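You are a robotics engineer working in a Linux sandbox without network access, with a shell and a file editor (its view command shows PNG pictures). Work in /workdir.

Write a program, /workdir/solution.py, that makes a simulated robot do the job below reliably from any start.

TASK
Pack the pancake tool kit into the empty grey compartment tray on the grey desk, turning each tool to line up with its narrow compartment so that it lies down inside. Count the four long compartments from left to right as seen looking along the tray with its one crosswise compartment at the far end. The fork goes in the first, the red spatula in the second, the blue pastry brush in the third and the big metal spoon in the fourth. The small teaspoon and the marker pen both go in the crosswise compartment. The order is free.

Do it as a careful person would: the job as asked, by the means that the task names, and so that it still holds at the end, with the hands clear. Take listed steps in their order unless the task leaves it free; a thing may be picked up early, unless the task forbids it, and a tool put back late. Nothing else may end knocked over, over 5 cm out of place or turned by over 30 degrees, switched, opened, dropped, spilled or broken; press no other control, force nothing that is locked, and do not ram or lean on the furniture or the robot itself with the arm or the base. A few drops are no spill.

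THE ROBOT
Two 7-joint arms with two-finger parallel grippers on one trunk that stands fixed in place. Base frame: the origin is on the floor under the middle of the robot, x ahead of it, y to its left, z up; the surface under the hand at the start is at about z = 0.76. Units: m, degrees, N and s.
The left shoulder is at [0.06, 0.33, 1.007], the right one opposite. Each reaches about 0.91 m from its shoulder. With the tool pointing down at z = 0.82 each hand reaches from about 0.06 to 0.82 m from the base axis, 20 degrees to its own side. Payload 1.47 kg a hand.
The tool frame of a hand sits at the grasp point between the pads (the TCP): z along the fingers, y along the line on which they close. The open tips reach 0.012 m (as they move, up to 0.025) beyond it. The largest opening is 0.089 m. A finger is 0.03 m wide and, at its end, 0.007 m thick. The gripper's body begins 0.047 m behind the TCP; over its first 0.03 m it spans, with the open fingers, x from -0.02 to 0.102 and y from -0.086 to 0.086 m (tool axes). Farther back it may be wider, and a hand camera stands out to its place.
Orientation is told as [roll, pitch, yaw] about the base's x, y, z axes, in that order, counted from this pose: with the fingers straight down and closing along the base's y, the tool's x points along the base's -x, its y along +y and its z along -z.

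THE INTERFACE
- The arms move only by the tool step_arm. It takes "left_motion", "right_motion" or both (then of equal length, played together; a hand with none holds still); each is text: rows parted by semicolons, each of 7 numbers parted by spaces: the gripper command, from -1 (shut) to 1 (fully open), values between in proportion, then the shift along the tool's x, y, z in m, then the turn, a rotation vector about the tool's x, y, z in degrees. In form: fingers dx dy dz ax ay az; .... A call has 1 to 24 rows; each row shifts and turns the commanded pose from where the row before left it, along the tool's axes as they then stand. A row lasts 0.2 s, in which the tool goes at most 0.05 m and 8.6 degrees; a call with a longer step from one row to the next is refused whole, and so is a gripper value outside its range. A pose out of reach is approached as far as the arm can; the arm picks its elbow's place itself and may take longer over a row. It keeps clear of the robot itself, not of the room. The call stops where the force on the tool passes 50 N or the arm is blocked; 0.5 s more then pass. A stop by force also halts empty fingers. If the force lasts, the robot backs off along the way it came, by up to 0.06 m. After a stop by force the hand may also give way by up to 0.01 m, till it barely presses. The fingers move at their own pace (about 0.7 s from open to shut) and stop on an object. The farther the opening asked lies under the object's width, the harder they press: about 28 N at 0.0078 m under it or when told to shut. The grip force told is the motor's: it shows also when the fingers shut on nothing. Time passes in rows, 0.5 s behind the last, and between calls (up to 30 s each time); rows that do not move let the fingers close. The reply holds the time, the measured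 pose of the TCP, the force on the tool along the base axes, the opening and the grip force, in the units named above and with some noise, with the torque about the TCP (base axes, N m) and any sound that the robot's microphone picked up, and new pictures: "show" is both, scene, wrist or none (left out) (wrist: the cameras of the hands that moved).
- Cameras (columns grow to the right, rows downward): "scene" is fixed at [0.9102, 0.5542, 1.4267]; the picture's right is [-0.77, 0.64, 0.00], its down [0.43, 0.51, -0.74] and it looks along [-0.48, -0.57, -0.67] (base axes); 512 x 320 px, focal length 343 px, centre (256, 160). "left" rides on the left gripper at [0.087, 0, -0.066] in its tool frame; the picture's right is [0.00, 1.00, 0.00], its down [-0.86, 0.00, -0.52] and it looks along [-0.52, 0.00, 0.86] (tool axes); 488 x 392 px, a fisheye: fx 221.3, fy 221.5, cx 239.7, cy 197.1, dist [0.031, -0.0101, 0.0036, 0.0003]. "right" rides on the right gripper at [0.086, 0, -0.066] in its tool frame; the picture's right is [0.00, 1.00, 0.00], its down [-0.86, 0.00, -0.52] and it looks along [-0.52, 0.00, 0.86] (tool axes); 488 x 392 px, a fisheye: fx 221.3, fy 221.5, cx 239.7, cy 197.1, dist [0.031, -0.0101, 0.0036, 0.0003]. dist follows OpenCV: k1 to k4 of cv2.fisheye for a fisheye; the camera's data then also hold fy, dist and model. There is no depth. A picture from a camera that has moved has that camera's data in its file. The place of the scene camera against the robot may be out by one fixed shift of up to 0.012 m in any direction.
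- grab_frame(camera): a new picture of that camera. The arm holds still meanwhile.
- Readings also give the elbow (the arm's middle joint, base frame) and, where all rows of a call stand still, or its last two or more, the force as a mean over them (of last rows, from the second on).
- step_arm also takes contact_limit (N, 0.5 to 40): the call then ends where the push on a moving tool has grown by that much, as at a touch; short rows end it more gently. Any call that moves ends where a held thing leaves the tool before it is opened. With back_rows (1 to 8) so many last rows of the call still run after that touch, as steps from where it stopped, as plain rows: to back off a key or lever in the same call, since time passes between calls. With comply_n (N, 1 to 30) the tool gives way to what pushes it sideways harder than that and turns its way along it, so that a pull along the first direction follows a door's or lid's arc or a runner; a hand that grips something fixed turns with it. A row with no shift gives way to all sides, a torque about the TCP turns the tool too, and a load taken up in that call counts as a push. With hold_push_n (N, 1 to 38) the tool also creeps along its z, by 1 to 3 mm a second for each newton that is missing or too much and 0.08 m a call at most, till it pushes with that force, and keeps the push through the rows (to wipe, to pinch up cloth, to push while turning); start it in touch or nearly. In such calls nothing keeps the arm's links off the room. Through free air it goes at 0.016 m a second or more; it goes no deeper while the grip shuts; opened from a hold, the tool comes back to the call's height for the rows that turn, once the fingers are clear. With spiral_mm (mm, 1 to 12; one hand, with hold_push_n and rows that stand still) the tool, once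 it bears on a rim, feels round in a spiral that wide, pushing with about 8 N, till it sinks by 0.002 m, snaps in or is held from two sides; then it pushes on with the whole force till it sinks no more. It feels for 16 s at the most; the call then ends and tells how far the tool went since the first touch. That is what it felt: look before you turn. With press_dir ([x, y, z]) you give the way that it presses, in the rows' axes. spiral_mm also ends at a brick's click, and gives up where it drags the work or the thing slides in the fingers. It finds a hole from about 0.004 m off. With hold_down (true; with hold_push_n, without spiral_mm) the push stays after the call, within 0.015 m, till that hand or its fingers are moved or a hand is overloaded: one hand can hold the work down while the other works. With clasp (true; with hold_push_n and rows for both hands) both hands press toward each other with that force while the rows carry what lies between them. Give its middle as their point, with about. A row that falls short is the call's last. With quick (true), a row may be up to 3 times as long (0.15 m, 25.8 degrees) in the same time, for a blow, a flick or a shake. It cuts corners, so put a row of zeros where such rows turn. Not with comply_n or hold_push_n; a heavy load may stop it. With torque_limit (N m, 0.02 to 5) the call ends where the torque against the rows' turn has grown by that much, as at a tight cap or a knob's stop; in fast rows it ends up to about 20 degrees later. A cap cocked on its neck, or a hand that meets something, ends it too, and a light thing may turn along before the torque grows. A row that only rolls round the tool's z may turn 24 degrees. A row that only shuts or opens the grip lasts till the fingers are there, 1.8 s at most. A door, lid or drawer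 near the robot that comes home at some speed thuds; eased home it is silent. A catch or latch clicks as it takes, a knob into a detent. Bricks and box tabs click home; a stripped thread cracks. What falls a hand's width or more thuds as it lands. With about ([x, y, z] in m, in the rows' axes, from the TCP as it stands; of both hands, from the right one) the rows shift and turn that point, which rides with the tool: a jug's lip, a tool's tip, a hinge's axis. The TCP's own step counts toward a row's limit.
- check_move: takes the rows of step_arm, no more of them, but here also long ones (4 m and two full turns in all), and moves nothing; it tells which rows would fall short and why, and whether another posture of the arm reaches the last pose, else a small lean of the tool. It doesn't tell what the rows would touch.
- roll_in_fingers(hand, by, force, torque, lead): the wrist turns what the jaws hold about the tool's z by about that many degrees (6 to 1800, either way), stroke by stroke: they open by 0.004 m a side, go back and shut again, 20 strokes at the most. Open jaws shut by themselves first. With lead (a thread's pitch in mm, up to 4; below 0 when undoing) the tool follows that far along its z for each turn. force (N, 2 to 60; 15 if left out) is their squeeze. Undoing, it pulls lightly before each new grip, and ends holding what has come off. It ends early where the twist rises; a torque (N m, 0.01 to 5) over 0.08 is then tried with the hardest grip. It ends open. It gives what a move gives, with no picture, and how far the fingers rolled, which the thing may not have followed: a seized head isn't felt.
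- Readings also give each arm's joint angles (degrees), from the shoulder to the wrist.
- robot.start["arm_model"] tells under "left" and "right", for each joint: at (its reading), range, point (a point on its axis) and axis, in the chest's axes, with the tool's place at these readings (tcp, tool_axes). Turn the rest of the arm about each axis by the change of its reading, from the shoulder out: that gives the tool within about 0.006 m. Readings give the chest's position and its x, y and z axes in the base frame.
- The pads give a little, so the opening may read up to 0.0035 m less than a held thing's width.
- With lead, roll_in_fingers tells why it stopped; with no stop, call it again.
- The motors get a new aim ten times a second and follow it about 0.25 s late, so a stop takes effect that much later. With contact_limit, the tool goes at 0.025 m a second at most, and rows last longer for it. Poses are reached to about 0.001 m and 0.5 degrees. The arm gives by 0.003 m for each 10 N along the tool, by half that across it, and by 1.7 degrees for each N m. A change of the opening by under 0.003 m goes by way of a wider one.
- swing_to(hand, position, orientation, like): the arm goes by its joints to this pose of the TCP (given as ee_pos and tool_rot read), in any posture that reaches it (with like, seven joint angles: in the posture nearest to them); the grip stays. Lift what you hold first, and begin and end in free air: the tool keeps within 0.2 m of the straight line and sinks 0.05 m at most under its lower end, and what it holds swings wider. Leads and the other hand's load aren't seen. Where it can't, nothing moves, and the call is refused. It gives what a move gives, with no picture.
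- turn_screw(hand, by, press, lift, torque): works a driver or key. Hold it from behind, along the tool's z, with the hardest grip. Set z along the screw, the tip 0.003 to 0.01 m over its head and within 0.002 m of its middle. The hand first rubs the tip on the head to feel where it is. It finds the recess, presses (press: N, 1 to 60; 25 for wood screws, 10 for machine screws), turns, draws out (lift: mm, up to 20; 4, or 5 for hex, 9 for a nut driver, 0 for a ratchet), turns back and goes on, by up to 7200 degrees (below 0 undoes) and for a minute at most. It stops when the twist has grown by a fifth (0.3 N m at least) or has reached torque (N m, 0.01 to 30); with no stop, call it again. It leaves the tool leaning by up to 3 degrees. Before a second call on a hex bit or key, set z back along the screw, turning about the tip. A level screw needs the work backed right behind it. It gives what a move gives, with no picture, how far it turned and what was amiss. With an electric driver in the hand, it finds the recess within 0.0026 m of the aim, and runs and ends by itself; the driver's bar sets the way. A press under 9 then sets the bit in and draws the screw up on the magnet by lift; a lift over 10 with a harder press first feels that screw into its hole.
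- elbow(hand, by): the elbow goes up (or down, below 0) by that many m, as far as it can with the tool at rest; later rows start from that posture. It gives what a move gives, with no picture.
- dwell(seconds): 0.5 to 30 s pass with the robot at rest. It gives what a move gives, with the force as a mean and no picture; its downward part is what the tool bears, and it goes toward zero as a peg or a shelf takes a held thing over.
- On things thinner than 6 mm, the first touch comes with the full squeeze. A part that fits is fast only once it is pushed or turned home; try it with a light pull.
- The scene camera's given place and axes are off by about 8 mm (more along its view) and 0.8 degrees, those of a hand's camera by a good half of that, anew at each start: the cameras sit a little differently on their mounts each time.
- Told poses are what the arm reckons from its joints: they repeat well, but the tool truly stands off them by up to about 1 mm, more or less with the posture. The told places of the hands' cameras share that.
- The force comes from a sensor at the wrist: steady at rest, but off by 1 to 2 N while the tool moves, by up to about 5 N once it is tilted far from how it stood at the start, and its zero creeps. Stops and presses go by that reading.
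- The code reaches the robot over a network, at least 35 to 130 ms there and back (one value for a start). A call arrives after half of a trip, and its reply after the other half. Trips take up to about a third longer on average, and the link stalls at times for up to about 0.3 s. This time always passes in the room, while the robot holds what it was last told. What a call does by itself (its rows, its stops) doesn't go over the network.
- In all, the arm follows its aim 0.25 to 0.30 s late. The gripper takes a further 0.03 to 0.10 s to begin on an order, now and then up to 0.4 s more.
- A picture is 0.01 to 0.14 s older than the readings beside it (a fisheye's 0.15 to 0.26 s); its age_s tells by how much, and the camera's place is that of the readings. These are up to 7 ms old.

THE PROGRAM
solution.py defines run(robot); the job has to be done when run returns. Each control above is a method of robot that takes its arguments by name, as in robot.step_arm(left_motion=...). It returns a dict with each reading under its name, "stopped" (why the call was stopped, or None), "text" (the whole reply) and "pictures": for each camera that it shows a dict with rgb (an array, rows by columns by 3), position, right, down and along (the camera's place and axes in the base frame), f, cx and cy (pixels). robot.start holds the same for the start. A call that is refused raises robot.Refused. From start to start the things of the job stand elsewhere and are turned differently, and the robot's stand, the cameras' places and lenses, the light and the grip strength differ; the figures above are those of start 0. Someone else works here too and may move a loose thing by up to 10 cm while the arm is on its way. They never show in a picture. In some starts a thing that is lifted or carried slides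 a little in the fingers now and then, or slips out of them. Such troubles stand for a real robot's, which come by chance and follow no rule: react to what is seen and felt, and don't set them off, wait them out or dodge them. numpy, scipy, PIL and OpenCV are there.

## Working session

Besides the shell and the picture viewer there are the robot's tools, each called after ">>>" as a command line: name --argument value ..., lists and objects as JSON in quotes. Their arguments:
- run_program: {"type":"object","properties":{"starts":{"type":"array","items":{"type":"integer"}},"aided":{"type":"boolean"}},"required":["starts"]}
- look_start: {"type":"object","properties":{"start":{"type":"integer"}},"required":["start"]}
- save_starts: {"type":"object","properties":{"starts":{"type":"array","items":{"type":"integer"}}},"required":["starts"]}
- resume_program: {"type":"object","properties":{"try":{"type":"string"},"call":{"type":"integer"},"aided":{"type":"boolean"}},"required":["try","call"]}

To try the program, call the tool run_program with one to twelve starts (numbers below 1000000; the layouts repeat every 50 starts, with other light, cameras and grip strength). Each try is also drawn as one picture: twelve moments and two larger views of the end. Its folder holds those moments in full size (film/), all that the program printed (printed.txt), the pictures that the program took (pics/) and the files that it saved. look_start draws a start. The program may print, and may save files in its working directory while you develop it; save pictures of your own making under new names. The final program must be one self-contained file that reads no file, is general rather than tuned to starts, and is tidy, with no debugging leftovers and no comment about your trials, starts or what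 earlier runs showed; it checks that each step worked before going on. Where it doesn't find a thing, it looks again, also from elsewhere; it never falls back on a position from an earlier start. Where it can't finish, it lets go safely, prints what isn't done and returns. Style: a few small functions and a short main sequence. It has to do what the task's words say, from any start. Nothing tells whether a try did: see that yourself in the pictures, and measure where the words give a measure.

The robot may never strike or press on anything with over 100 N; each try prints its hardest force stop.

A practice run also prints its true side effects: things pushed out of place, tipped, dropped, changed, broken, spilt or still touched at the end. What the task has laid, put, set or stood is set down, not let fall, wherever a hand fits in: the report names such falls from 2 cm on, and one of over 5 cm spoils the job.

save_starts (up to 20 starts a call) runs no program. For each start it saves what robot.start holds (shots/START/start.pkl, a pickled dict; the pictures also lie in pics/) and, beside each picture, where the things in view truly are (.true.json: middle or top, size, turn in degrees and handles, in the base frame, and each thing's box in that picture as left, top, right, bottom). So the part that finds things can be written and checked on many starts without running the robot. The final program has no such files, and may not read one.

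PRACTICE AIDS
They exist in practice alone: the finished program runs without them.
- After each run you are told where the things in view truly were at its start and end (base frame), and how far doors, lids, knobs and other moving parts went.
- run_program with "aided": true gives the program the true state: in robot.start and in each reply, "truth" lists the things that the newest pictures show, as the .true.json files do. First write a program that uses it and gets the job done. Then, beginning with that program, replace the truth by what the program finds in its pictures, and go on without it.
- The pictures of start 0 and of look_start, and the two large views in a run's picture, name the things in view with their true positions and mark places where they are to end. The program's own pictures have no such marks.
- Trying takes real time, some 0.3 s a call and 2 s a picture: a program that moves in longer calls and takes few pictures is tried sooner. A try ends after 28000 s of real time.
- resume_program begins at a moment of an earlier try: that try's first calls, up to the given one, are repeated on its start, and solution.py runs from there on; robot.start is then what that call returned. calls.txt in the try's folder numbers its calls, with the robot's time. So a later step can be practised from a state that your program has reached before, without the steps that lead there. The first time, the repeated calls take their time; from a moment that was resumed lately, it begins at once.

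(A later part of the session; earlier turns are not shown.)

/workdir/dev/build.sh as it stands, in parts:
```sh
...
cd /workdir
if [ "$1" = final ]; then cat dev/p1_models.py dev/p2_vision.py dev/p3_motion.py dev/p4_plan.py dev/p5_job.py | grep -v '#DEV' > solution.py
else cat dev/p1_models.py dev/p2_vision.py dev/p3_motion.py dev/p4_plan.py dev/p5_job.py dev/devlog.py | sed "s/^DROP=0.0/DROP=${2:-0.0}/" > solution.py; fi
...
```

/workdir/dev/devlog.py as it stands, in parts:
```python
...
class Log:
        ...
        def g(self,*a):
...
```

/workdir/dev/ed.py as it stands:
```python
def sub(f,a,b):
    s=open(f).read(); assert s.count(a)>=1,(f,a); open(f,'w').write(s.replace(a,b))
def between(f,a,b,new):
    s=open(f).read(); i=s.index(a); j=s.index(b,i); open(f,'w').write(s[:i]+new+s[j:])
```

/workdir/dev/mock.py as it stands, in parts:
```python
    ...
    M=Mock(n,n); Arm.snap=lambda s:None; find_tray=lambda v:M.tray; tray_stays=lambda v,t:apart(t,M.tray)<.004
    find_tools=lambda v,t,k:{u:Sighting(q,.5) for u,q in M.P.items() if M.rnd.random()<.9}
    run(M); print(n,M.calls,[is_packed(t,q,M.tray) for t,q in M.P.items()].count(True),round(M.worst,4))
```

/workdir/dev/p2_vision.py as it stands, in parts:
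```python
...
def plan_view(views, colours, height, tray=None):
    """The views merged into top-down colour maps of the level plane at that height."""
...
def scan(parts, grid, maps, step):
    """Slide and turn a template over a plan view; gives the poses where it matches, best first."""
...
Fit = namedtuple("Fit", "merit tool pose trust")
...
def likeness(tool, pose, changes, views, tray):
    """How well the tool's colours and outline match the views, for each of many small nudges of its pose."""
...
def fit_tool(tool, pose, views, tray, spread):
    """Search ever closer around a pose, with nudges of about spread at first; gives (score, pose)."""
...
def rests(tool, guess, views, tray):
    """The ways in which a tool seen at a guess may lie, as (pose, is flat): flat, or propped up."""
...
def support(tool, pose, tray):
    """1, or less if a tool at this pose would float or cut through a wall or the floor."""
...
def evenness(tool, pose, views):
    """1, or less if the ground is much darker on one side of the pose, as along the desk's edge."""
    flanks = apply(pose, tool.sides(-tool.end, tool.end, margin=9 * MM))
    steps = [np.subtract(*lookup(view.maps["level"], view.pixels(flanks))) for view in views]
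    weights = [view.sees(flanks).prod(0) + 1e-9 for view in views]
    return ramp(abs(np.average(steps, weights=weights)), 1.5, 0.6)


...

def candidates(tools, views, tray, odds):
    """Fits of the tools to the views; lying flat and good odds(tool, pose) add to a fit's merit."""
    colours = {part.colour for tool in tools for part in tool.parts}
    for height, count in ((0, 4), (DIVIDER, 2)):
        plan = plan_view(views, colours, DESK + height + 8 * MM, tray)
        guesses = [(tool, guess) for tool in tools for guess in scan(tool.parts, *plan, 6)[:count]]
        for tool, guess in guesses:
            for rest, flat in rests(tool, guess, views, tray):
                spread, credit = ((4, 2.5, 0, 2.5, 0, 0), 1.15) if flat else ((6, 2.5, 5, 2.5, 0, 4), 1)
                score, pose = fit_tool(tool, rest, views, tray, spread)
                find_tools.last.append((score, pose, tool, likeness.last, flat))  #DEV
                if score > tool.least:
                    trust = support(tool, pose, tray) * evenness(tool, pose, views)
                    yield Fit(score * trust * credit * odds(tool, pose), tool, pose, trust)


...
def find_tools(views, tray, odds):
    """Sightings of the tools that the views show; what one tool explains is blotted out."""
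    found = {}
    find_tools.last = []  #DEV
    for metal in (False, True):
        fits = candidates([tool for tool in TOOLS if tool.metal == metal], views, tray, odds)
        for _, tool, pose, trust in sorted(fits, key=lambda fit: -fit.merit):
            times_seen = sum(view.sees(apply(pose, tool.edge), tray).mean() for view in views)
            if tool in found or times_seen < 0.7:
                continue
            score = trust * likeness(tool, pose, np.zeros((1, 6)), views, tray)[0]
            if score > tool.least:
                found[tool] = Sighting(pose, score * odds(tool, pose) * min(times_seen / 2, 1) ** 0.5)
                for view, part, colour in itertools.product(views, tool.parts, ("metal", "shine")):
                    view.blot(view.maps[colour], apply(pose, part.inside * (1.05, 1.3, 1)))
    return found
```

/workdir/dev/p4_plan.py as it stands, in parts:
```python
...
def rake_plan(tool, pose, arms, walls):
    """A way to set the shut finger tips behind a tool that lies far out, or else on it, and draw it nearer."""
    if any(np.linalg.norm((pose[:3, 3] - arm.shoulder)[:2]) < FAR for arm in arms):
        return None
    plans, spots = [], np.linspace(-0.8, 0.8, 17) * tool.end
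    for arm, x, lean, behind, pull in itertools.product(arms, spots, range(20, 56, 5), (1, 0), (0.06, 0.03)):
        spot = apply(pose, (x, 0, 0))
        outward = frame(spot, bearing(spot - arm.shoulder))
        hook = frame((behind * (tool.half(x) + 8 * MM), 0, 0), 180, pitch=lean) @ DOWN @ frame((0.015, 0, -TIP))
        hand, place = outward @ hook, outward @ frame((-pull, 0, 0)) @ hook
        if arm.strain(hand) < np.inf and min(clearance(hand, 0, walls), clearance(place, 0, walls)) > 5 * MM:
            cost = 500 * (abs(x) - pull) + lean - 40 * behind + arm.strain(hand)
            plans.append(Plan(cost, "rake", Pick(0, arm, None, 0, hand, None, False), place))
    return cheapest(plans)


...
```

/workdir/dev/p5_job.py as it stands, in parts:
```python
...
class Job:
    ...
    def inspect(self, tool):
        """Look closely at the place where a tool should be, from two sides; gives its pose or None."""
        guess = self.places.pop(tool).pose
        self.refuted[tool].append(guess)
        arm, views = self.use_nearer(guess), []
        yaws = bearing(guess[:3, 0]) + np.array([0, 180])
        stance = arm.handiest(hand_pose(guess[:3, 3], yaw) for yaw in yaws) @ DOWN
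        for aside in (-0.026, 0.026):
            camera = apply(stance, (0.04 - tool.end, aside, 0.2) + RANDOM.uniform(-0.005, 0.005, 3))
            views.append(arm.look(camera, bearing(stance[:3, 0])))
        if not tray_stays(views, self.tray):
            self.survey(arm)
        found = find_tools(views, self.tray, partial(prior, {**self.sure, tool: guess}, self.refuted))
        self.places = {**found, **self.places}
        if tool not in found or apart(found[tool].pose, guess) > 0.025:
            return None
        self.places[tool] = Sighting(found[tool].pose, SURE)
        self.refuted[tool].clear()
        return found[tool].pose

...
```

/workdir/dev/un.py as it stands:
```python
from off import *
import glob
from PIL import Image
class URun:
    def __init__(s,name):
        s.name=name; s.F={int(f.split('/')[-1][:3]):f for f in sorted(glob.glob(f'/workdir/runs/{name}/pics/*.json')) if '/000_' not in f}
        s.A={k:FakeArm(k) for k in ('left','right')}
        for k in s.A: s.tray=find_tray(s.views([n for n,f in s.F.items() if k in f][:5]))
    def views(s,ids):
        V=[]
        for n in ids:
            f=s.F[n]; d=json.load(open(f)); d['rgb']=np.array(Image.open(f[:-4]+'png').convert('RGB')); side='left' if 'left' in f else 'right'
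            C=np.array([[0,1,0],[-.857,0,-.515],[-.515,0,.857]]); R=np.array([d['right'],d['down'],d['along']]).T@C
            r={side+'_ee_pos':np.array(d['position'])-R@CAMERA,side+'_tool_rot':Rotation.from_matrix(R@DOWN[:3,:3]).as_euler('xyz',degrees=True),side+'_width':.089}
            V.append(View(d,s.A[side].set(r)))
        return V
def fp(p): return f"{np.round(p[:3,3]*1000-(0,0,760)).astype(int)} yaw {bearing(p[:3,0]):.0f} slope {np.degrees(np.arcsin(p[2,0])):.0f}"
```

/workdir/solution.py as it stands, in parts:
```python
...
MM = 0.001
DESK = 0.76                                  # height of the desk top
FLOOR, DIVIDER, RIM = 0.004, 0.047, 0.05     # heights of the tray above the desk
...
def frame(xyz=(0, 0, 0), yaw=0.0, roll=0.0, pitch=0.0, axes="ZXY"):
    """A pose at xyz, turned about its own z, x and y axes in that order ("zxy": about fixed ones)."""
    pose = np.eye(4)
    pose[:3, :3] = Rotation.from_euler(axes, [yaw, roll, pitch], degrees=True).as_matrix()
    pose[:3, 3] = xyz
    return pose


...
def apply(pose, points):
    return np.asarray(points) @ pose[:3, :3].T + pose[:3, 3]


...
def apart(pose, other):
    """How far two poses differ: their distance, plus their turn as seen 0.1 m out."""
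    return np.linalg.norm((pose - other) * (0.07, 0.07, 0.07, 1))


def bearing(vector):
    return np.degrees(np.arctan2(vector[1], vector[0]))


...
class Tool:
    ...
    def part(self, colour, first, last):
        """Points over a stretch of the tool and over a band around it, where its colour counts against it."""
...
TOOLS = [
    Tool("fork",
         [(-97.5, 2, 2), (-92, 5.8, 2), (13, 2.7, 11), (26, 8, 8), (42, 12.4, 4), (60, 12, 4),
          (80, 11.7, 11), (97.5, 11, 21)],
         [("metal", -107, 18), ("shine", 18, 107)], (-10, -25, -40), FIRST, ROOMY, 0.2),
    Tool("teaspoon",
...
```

```bash
cd /workdir/dev; python - <<'E'
from ed import *
between('p2_vision.py','def candidates(','        for _, tool, pose, trust in sorted(','''def template_fits(tools, views, tray):
    """Fits of the tools wherever their templates match the views, as (tool, score, pose, is flat)."""
    colours = {part.colour for tool in tools for part in tool.parts}
    for height, count in ((0, 4), (DIVIDER, 2)):
        plan = plan_view(views, colours, DESK + height + 8 * MM, tray)
        guesses = [(tool, guess) for tool in tools for guess in scan(tool.parts, *plan, 6)[:count]]
        for tool, guess in guesses:
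            for rest, flat in rests(tool, guess, views, tray):
                spread = (4, 2.5, 0, 2.5, 0, 0) if flat else (6, 2.5, 5, 2.5, 0, 4)
                yield tool, *fit_tool(tool, rest, views, tray, spread), flat


def leaning_fits(tool, guess, views, tray):
    """Fits from a thorough search around a guess, for a tool that leans on the tray's walls at any slant."""
    fits = [(0, rest) for rest, flat in rests(tool, guess, views, tray) if not flat] * 6
    for spread in [(8, 7, 7, 7, 0, 6)] + [(5, 2, 5, 2, 4, 4)] * 3:
        fits = [fit_tool(tool, pose, views, tray, spread) for _, pose in fits]
        fits = sorted(fits, key=lambda fit: -fit[0])[:len(fits) // 2 + 1]
    for score, pose in fits:
        if apply(pose, tool.edge)[:, 2].max() > DESK + RIM and support(tool, pose, tray) == 1:
            yield tool, score, pose, False


def candidates(tools, views, tray, odds, sought):
    """The good fits of the tools to the views; lying flat and good odds(tool, pose) add to a fit's merit."""
    leaning = [leaning_fits(tool, sought[tool], views, tray) for tool in tools if tool in sought]
    for tool, score, pose, flat in itertools.chain(template_fits(tools, views, tray), *leaning):
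        find_tools.last.append((score, pose, tool, likeness.last, flat))  #DEV
        if score > tool.least:
            trust = support(tool, pose, tray) * evenness(tool, pose, views)
            yield Fit(score * trust * (1.15 if flat else 1) * odds(tool, pose), tool, pose, trust)


def find_tools(views, tray, odds, sought=()):
    """Sightings of the tools that the views show; what one tool explains is blotted out.

    sought gives, for the tools to be searched for thoroughly, the pose to search around.
    """
    found = {}
    find_tools.last = []  #DEV
    for metal in (False, True):
        fits = candidates([tool for tool in TOOLS if tool.metal == metal], views, tray, odds, sought)
''')
sub('p5_job.py','''        found = find_tools(views, self.tray, partial(prior, {**self.sure, tool: guess}, self.refuted))
''','''        odds = partial(prior, {**self.sure, tool: guess}, self.refuted)
        found = find_tools(views, self.tray, odds, sought={tool: guess})
''')
sub('p4_plan.py','range(20, 56, 5)','range(20, 66, 5)')
sub('p4_plan.py','np.linspace(-0.8, 0.8, 17)','np.linspace(-0.9, 0.9, 19)')
sub('mock.py','lambda v,t,k:{','lambda v,t,k,sought=():{')
E
cat > t24.py <<'E'
from un import *
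R=URun('024_start277'); sp=TOOLS[2]
for ids in ([283,285],[298,300],[392,394],[318,320],[434,436],[502,504],[592,594]):
    V=R.views(ids); yaw=bearing(-V[0].arm.pose[:3,0]); guess=frame((V[0].position+V[1].position)/2,yaw)@frame((sp.end-.04,0,-.2)); t=time.time()
    if np.cos(np.radians(yaw+139))<0: guess=guess@frame(yaw=180)
    f=find_tools(V,R.tray,partial(prior,{sp:guess},defaultdict(list)),{sp:guess})
    print(ids,fp(guess),'->',{t.name[:3]:(fp(s.pose),round(float(s.score),2),round(float(apart(s.pose,guess)),3)) for t,s in f.items() if t.metal},round(max([g[0] for g in find_tools.last if g[2] is sp]),2),round(time.time()-t,1))
E
python t24.py; python t19.py | head -11 | cut -c1-200; python mock.py 0 47; cd ..; dev/build.sh dev; sed -i 's/^ONLY=\[\]/ONLY=[2]/' solution.py; grep -n grab_frame runs/024_start277/calls.txt | sed -n 30,36p; sed -n 104,120p runs/024_start277/calls.txt | tr '\n' ';'; echo;  grep -n grab_frame runs/024_start259/calls.txt | sed -n 27,34p
```

```text
[283, 285] [621 -90  34] yaw -134 slope 0 -> {'big': ('[626 -95  42] yaw -139 slope -25', 0.28, 0.049)} 0.25 12.2
[298, 300] [621 -99  37] yaw -142 slope 0 -> {'big': ('[625 -95  42] yaw -139 slope -26', 0.29, 0.047)} 0.27 12.2
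[392, 394] [621 -99  46] yaw -139 slope 0 -> {'big': ('[626 -95  44] yaw -138 slope -23', 0.25, 0.047)} 0.3 14.1
[318, 320] [618 -94  42] yaw -140 slope 0 -> {'tea': ('[547 122  29] yaw -18 slope 18', 0.21, 0.287), 'big': ('[626 -94  45] yaw -139 slope -25', 0.27, 0.047)} 0.28 12.7
[434, 436] [618 -96  41] yaw -138 slope 0 -> {'big': ('[625 -94  40] yaw -138 slope -18', 0.27, 0.035)} 0.28 15.2
[502, 504] [623 -91  36] yaw -143 slope 0 -> {'tea': ('[528 143   4] yaw -2 slope 0', 0.19, 0.315), 'big': ('[628 -95  46] yaw -138 slope -24', 0.3, 0.049)} 0.28 13.7
[592, 594] [ 623 -102   38] yaw -140 slope 0 -> {'big': ('[625 -96  41] yaw -138 slope -23', 0.27, 0.046)} 0.3 12.8
0.863 -0.227 77 0.81 [('lift', 'right', array([ 5., -1., 11.]), array([-102.,    7.,  -23.]), array([-223.,  192.]), np.float64(0.634)), ('slide', 'right', array([ 5., -1., 11.]), array([-102.,    7.,
0.911 -0.141 74 0.872 [('rake', 'right', array([  0., -18.,  12.]), array([-173.,   10.,  -54.]), array([-59., -12.]), np.float64(0.637))]
0.96 -0.23 77 0.906 [('rake', 'right', array([-83.,  -8.,  12.]), array([-179.,    1.,  -55.]), array([-60.,  -1.]), np.float64(0.639))]
0.96 -0.23 97 0.906 []
0.94 -0.23 97 0.886 [('rake', 'right', array([-0., -7., 13.]), array([-177.,    6.,  -60.]), array([-60.,  -7.]), np.float64(0.641))]
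0.92 -0.23 97 0.866 [('rake', 'right', array([ -0., -21.,  11.]), array([-176.,    5.,  -50.]), array([-60.,  -7.]), np.float64(0.641))]
0.96 -0.23 7 0.906 [('rake', 'right', array([-33.,  -0.,  11.]), array([-176.,    4.,  -45.]), array([-60.,  -7.]), np.float64(0.634))]
0.96 -0.23 187 0.906 [('rake', 'right', array([52.,  0., 10.]), array([-175.,    4.,  -40.]), array([-60.,  -7.]), np.float64(0.625))]
0.93 -0.06 164 0.911 [('rake', 'right', array([ 59., -19.,  11.]), array([-165.,   14.,  -43.]), array([-56., -21.]), np.float64(0.634))]
0.93 -0.06 110 0.911 []
0.93 -0.06 50 0.911 [('rake', 'right', array([-38., -13.,  11.]), array([-170.,   12.,  -49.]), array([-58., -16.]), np.float64(0.641))]
0 137 6 0.6384
teaspoon: it slipped out of the fingers
47 148 6 0.6398
1230 solution.py
95:95 312.0 s grab_frame
100:100 322.6 s grab_frame
102:102 324.7 s grab_frame
107:107 341.7 s grab_frame
109:109 343.7 s grab_frame
117:117 367.9 s grab_frame
119:119 369.9 s grab_frame
104 335.9 s step_arm;105 337.5 s swing_to;106 341.5 s step_arm;107 341.7 s grab_frame;108 343.6 s step_arm;109 343.7 s grab_frame;110 353.4 s step_arm;111 357.0 s step_arm;112 358.2 s step_arm;113 360.5 s step_arm;114 363.7 s step_arm;115 365.4 s step_arm;116 367.8 s step_arm;117 367.9 s grab_frame;118 369.8 s step_arm;119 369.9 s grab_frame;120 378.7 s step_arm;
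80:80 247.9 s grab_frame
82:82 261.9 s grab_frame
84:84 263.6 s grab_frame
91:91 281.9 s grab_frame
93:93 283.6 s grab_frame
95:95 289.8 s grab_frame
97:97 291.5 s grab_frame
100:100 303.8 s grab_frame
```

>>> resume_program --try "024_start277" --call 119 --aided true

```text
start 277: the program ran to its end; ended at 476 s after 30 calls; force stops 0; side effects: none; picture: runs/025_start277/film.png
truly, at the start (base frame, m): fork middle [0.25, -0.231, 0.771], turned 52.0 degrees; cutlery top [0.378, -0.033, 0.764], turned 0.0 degrees; silicone spatula middle [0.421, 0.303, 0.766], turned 169.0 degrees; cutlery top [0.446, -0.033, 0.764], turned 0.0 degrees; pastry brush middle [0.35, 0.21, 0.766], turned 0.0 degrees; cutlery top [0.514, -0.033, 0.764], turned 0.0 degrees; spoon middle [0.748, -0.201, 0.769], turned -160.0 degrees; cutlery top [0.582, -0.033, 0.764], turned 0.0 degrees; teaspoon middle [0.517, -0.263, 0.767], turned -51.0 degrees; cutlery top [0.48, 0.138, 0.764], turned 0.0 degrees; marker pen middle [0.746, 0.1, 0.769], turned -24.0 degrees; cutlery tray middle [0.48, 0.0, 0.785], turned 0.0 degrees
truly, at the end (base frame, m): fork middle [0.378, -0.034, 0.775], turned 90.0 degrees; cutlery top [0.378, -0.033, 0.764], turned 0.0 degrees; silicone spatula middle [0.421, 0.303, 0.766], turned 169.0 degrees; cutlery top [0.446, -0.033, 0.764], turned 0.0 degrees; pastry brush middle [0.35, 0.21, 0.766], turned 0.0 degrees; cutlery top [0.514, -0.033, 0.764], turned 0.0 degrees; spoon middle [0.582, -0.033, 0.773], turned -89.0 degrees; cutlery top [0.582, -0.033, 0.764], turned 0.0 degrees; teaspoon middle [0.528, 0.143, 0.771], turned -4.0 degrees; cutlery top [0.48, 0.138, 0.764], turned 0.0 degrees; marker pen middle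 [0.746, 0.1, 0.769], turned -24.0 degrees; cutlery tray middle [0.48, 0.0, 0.785], turned 0.0 degrees; water bottle middle [0.648, 0.615, 0.92], turned 20.0 degrees
RESULT FAIL ['red spatula', 'pastry brush', 'marker pen']
```

>>> resume_program --try "024_start259" --call 97 --aided true

```text
start 259: the program ran to its end; ended at 459 s after 52 calls; force stops 0; side effects: none; picture: runs/026_start259/film.png
truly, at the start (base frame, m): fork middle [0.36, -0.126, 0.771], turned -109.0 degrees; cutlery top [0.478, -0.083, 0.764], turned 0.0 degrees; silicone spatula middle [0.556, 0.251, 0.766], turned -166.0 degrees; cutlery top [0.546, -0.083, 0.764], turned 0.0 degrees; pastry brush middle [0.45, 0.16, 0.766], turned 0.0 degrees; cutlery top [0.614, -0.083, 0.764], turned 0.0 degrees; spoon middle [0.894, -0.319, 0.769], turned -108.0 degrees; teaspoon middle [0.585, -0.351, 0.767], turned 175.0 degrees; cutlery top [0.58, 0.088, 0.764], turned 0.0 degrees; marker pen middle [0.779, 0.095, 0.769], turned -110.0 degrees; cutlery tray middle [0.58, -0.05, 0.785], turned 0.0 degrees
truly, at the end (base frame, m): fork middle [0.477, -0.079, 0.775], turned -90.0 degrees; cutlery top [0.478, -0.083, 0.764], turned 0.0 degrees; silicone spatula middle [0.556, 0.251, 0.766], turned -166.0 degrees; cutlery top [0.546, -0.083, 0.764], turned 0.0 degrees; pastry brush middle [0.45, 0.16, 0.766], turned 0.0 degrees; cutlery top [0.614, -0.083, 0.764], turned 0.0 degrees; spoon middle [0.683, -0.083, 0.773], turned -90.0 degrees; cutlery top [0.682, -0.083, 0.764], turned 0.0 degrees; teaspoon middle [0.529, 0.082, 0.771], turned 175.0 degrees; cutlery top [0.58, 0.088, 0.764], turned 0.0 degrees; marker pen middle [0.779, 0.095, 0.769], turned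 -110.0 degrees; cutlery tray middle [0.58, -0.05, 0.785], turned 0.0 degrees; bottle cap middle [0.748, 0.565, 1.075], turned 20.0 degrees; water bottle middle [0.748, 0.565, 0.92], turned 20.0 degrees
RESULT FAIL ['red spatula', 'pastry brush', 'marker pen']
```

```bash
cd /workdir; cut -c1-240 runs/025_start277/dev.txt; echo; cut -c1-240 runs/026_start259/dev.txt
```

```text
 387.8 survey right tray err 1 -1 0 yaw 0.1 | for err -1 -0 0 yaw -1.5 | tea err 1 1 4 yaw 0.8 slope 0 tilt 18 z [0.76, 0.783] | big err -3 -4 42 yaw 4.5 slope -22 tilt 30 z [0.752, 0.863] | red None | pas None | mar err 3 0 0 yaw 0.5
 422.5 inspect #5 big spoon r err -2 2 47 yaw -0.3 slope -27 tilt 30 z [0.752, 0.863] [0.24] [('tea', 0.18)] 
 422.5 plan big spoon left cost 39 x -0.040 depth 12.0 open 27 pick 36 12 -25 place 90 0 0 
 450.9   grasped w 0.0112
 452.5       hold [0.6422, -0.076, 0.8547] 42 47 -1 71 -31 54 -83 w 0.0112 g 20.5 F [-1.0, -1.8, -0.1]
 456.8       hold [0.5819, 0.006, 0.8873] 30 32 3 86 -2 62 -57 w 0.0112 g 20.6 F [-0.9, -1.2, -0.4]
 462.1       hold [0.5825, 0.006, 0.7894] 31 40 1 91 -0 50 -58 w 0.0112 g 21.0 F [-1.2, -0.8, 0.1]
 462.1   laid short -0 -1 -1 walls [63.  0.] [97.  0.]
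 463.1       hold [0.5825, 0.006, 0.7894] 31 40 1 90 -0 50 -58 w 0.0207 g 0.1 F [-1.4, -0.9, 0.3]
 475.9 inspect #8 big spoon r err 3 1 6 yaw -0.2 slope 0 tilt 17 z [0.758, 0.788] [0.25] [('tea', 0.27)] PACKED
 475.9 RESULT FAIL ['red spatula', 'pastry brush', 'marker pen']
 475.9 pictures 10 real 166 cpu 52

 301.4    swing right -11 -24 46 121 18 77 -81 -> 40 -16 4 122 1 74 -66 1.7
 312.8 survey right tray err 0 0 0 yaw -0.1 | for err 5 1 0 yaw -1.3 | tea err -1 0 0 yaw -1.0 | big err 3 -0 0 yaw 4.3 | red None | pas err -0 0 0 yaw 0.5 | mar err 0 2 0 yaw 1.2
 348.0 inspect #5 big spoon r err 1 -1 0 yaw -0.2 [0.31] [('tea', 0.29)] 
 348.0 plan big spoon right cost 65 x 0.054 depth 0.0 open 0 pick -179 1 -55 place -179 1 -55 RAKE -60 -1
 365.2       hold [0.929, -0.3112, 0.8162] 1 76 0 48 -1 1 1 w 0.0 g 23.0 F [4.2, 0.6, -0.5]
 367.4    STOP rake stopped in row 8 (right hand): the force on the tool changed by as much as was asked; the 
 367.4       hold [0.9307, -0.3111, 0.7908] 1 82 0 42 -1 1 1 w 0.0 g 22.8 F [4.2, 0.6, -0.5]
 370.9    MOVED rake spoon [0.958, -0.255, 0.769] -104.0 -> [0.927, -0.26, 0.77] -116.0
 370.9       hold [0.8706, -0.3127, 0.7917] 1 64 -0 76 -1 -15 1 w 0.0 g 22.8 F [4.2, 0.3, -0.2]
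 373.1    MOVED  spoon [0.927, -0.26, 0.77] -116.0 -> [0.924, -0.261, 0.769] -118.0
 379.7 UNSURE #7 big spoon r err -2 3 6 yaw 0.6 slope 0 tilt 17 z [0.754, 0.784] [0.23] [('tea', 0.25)] 
 390.2 inspect #9 big spoon r err 7 1 6 yaw -2.9 slope 0 tilt 17 z [0.754, 0.784] [0.28] [('tea', 0.27)] 
 390.2 plan big spoon right cost 414 x 0.008 depth -5.2 open 24 pick -118 13 -38 place -149 -12 -38 SLIDE -60 -7
 408.6   grasped w 0.0069
 412.4       hold [0.8406, -0.2851, 0.7966] 17 58 -19 76 -15 13 -1 w 0.0069 g 27.4 F [2.6, 0.4, 0.1]
 413.4       hold [0.8407, -0.2851, 0.7967] 17 58 -19 76 -15 13 -1 w 0.0168 g 0.0 F [2.4, 0.5, 0.5]
 420.3 inspect #11 big spoon r err 1 1 6 yaw -1.0 slope 0 tilt 17 z [0.754, 0.784] [0.25] [('tea', 0.25)] 
 420.3 plan big spoon right cost 30 x 0.003 depth 5.7 open 24 pick -162 8 -23 place -90 24 -0 
 438.3   grasped w 0.0071
 440.9       hold [0.7905, -0.2343, 0.8103] 3 49 5 80 4 28 -18 w 0.0071 g 28.9 F [2.0, 0.6, -0.4]
 445.5       hold [0.6814, -0.0948, 0.892] -7 41 30 80 5 56 -77 w 0.0071 g 27.9 F [1.0, 0.3, -0.9]
 450.7       hold [0.682, -0.0968, 0.7939] -6 49 28 84 3 45 -80 w 0.0071 g 28.1 F [1.3, 0.8, 1.3]
 450.7   laid short 0 -1 -0 walls [152.  66.] [152.  89.]
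 451.7       hold [0.682, -0.0973, 0.793] -6 50 28 84 3 45 -80 w 0.0168 g 0.0 F [1.0, -0.1, 0.2]
 458.4 inspect #14 big spoon r err 5 4 0 yaw 4.0 [0.21] [('tea', 0.22)] PACKED
 458.4 RESULT FAIL ['red spatula', 'pastry brush', 'marker pen']
 458.4 pictures 16 real 272 cpu 85
```

```bash
cd /workdir; dev/build.sh final; awk '{ if (length($0)>112) print FILENAME": "FNR": "length($0) }' solution.py; grep -n -i "dev\b\|open(\|pickle\|truth\|\.last" solution.py; diff solution_v2_final.py solution.py; python -c "import solution"; cp solution.py solution_v3_final.py; mkdir -p dev_bak6 && cp dev/p1_models.py dev/p2_vision.py dev/p3_motion.py dev/p4_plan.py dev/p5_job.py dev/devlog.py dev_bak6/
```

```text
1137 solution.py
499,500c499,500
< def candidates(tools, views, tray, odds):
<     """Fits of the tools to the views; lying flat and good odds(tool, pose) add to a fit's merit."""
---
> def template_fits(tools, views, tray):
>     """Fits of the tools wherever their templates match the views, as (tool, score, pose, is flat)."""
507,511c507,508
<                 spread, credit = ((4, 2.5, 0, 2.5, 0, 0), 1.15) if flat else ((6, 2.5, 5, 2.5, 0, 4), 1)
<                 score, pose = fit_tool(tool, rest, views, tray, spread)
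<                 if score > tool.least:
<                     trust = support(tool, pose, tray) * evenness(tool, pose, views)
<                     yield Fit(score * trust * credit * odds(tool, pose), tool, pose, trust)
---
>                 spread = (4, 2.5, 0, 2.5, 0, 0) if flat else (6, 2.5, 5, 2.5, 0, 4)
>                 yield tool, *fit_tool(tool, rest, views, tray, spread), flat
514,515c511,535
< def find_tools(views, tray, odds):
<     """Sightings of the tools that the views show; what one tool explains is blotted out."""
---
> def leaning_fits(tool, guess, views, tray):
>     """Fits from a thorough search around a guess, for a tool that leans on the tray's walls at any slant."""
>     fits = [(0, rest) for rest, flat in rests(tool, guess, views, tray) if not flat] * 6
>     for spread in [(8, 7, 7, 7, 0, 6)] + [(5, 2, 5, 2, 4, 4)] * 3:
>         fits = [fit_tool(tool, pose, views, tray, spread) for _, pose in fits]
>         fits = sorted(fits, key=lambda fit: -fit[0])[:len(fits) // 2 + 1]
>     for score, pose in fits:
>         if apply(pose, tool.edge)[:, 2].max() > DESK + RIM and support(tool, pose, tray) == 1:
>             yield tool, score, pose, False
> 
> 
> def candidates(tools, views, tray, odds, sought):
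>     """The good fits of the tools to the views; lying flat and good odds(tool, pose) add to a fit's merit."""
>     leaning = [leaning_fits(tool, sought[tool], views, tray) for tool in tools if tool in sought]
>     for tool, score, pose, flat in itertools.chain(template_fits(tools, views, tray), *leaning):
>         if score > tool.least:
>             trust = support(tool, pose, tray) * evenness(tool, pose, views)
>             yield Fit(score * trust * (1.15 if flat else 1) * odds(tool, pose), tool, pose, trust)
> 
> 
> def find_tools(views, tray, odds, sought=()):
>     """Sightings of the tools that the views show; what one tool explains is blotted out.
> 
>     sought gives, for the tools to be searched for thoroughly, the pose to search around.
>     """
518c538
<         fits = candidates([tool for tool in TOOLS if tool.metal == metal], views, tray, odds)
---
>         fits = candidates([tool for tool in TOOLS if tool.metal == metal], views, tray, odds, sought)
826,827c846,847
<     plans, spots = [], np.linspace(-0.8, 0.8, 17) * tool.end
<     for arm, x, lean, behind, pull in itertools.product(arms, spots, range(20, 56, 5), (1, 0), (0.06, 0.03)):
---
>     plans, spots = [], np.linspace(-0.9, 0.9, 19) * tool.end
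>     for arm, x, lean, behind, pull in itertools.product(arms, spots, range(20, 66, 5), (1, 0), (0.06, 0.03)):
950c970,971
<         found = find_tools(views, self.tray, partial(prior, {**self.sure, tool: guess}, self.refuted))
---
>         odds = partial(prior, {**self.sure, tool: guess}, self.refuted)
>         found = find_tools(views, self.tray, odds, sought={tool: guess})
```

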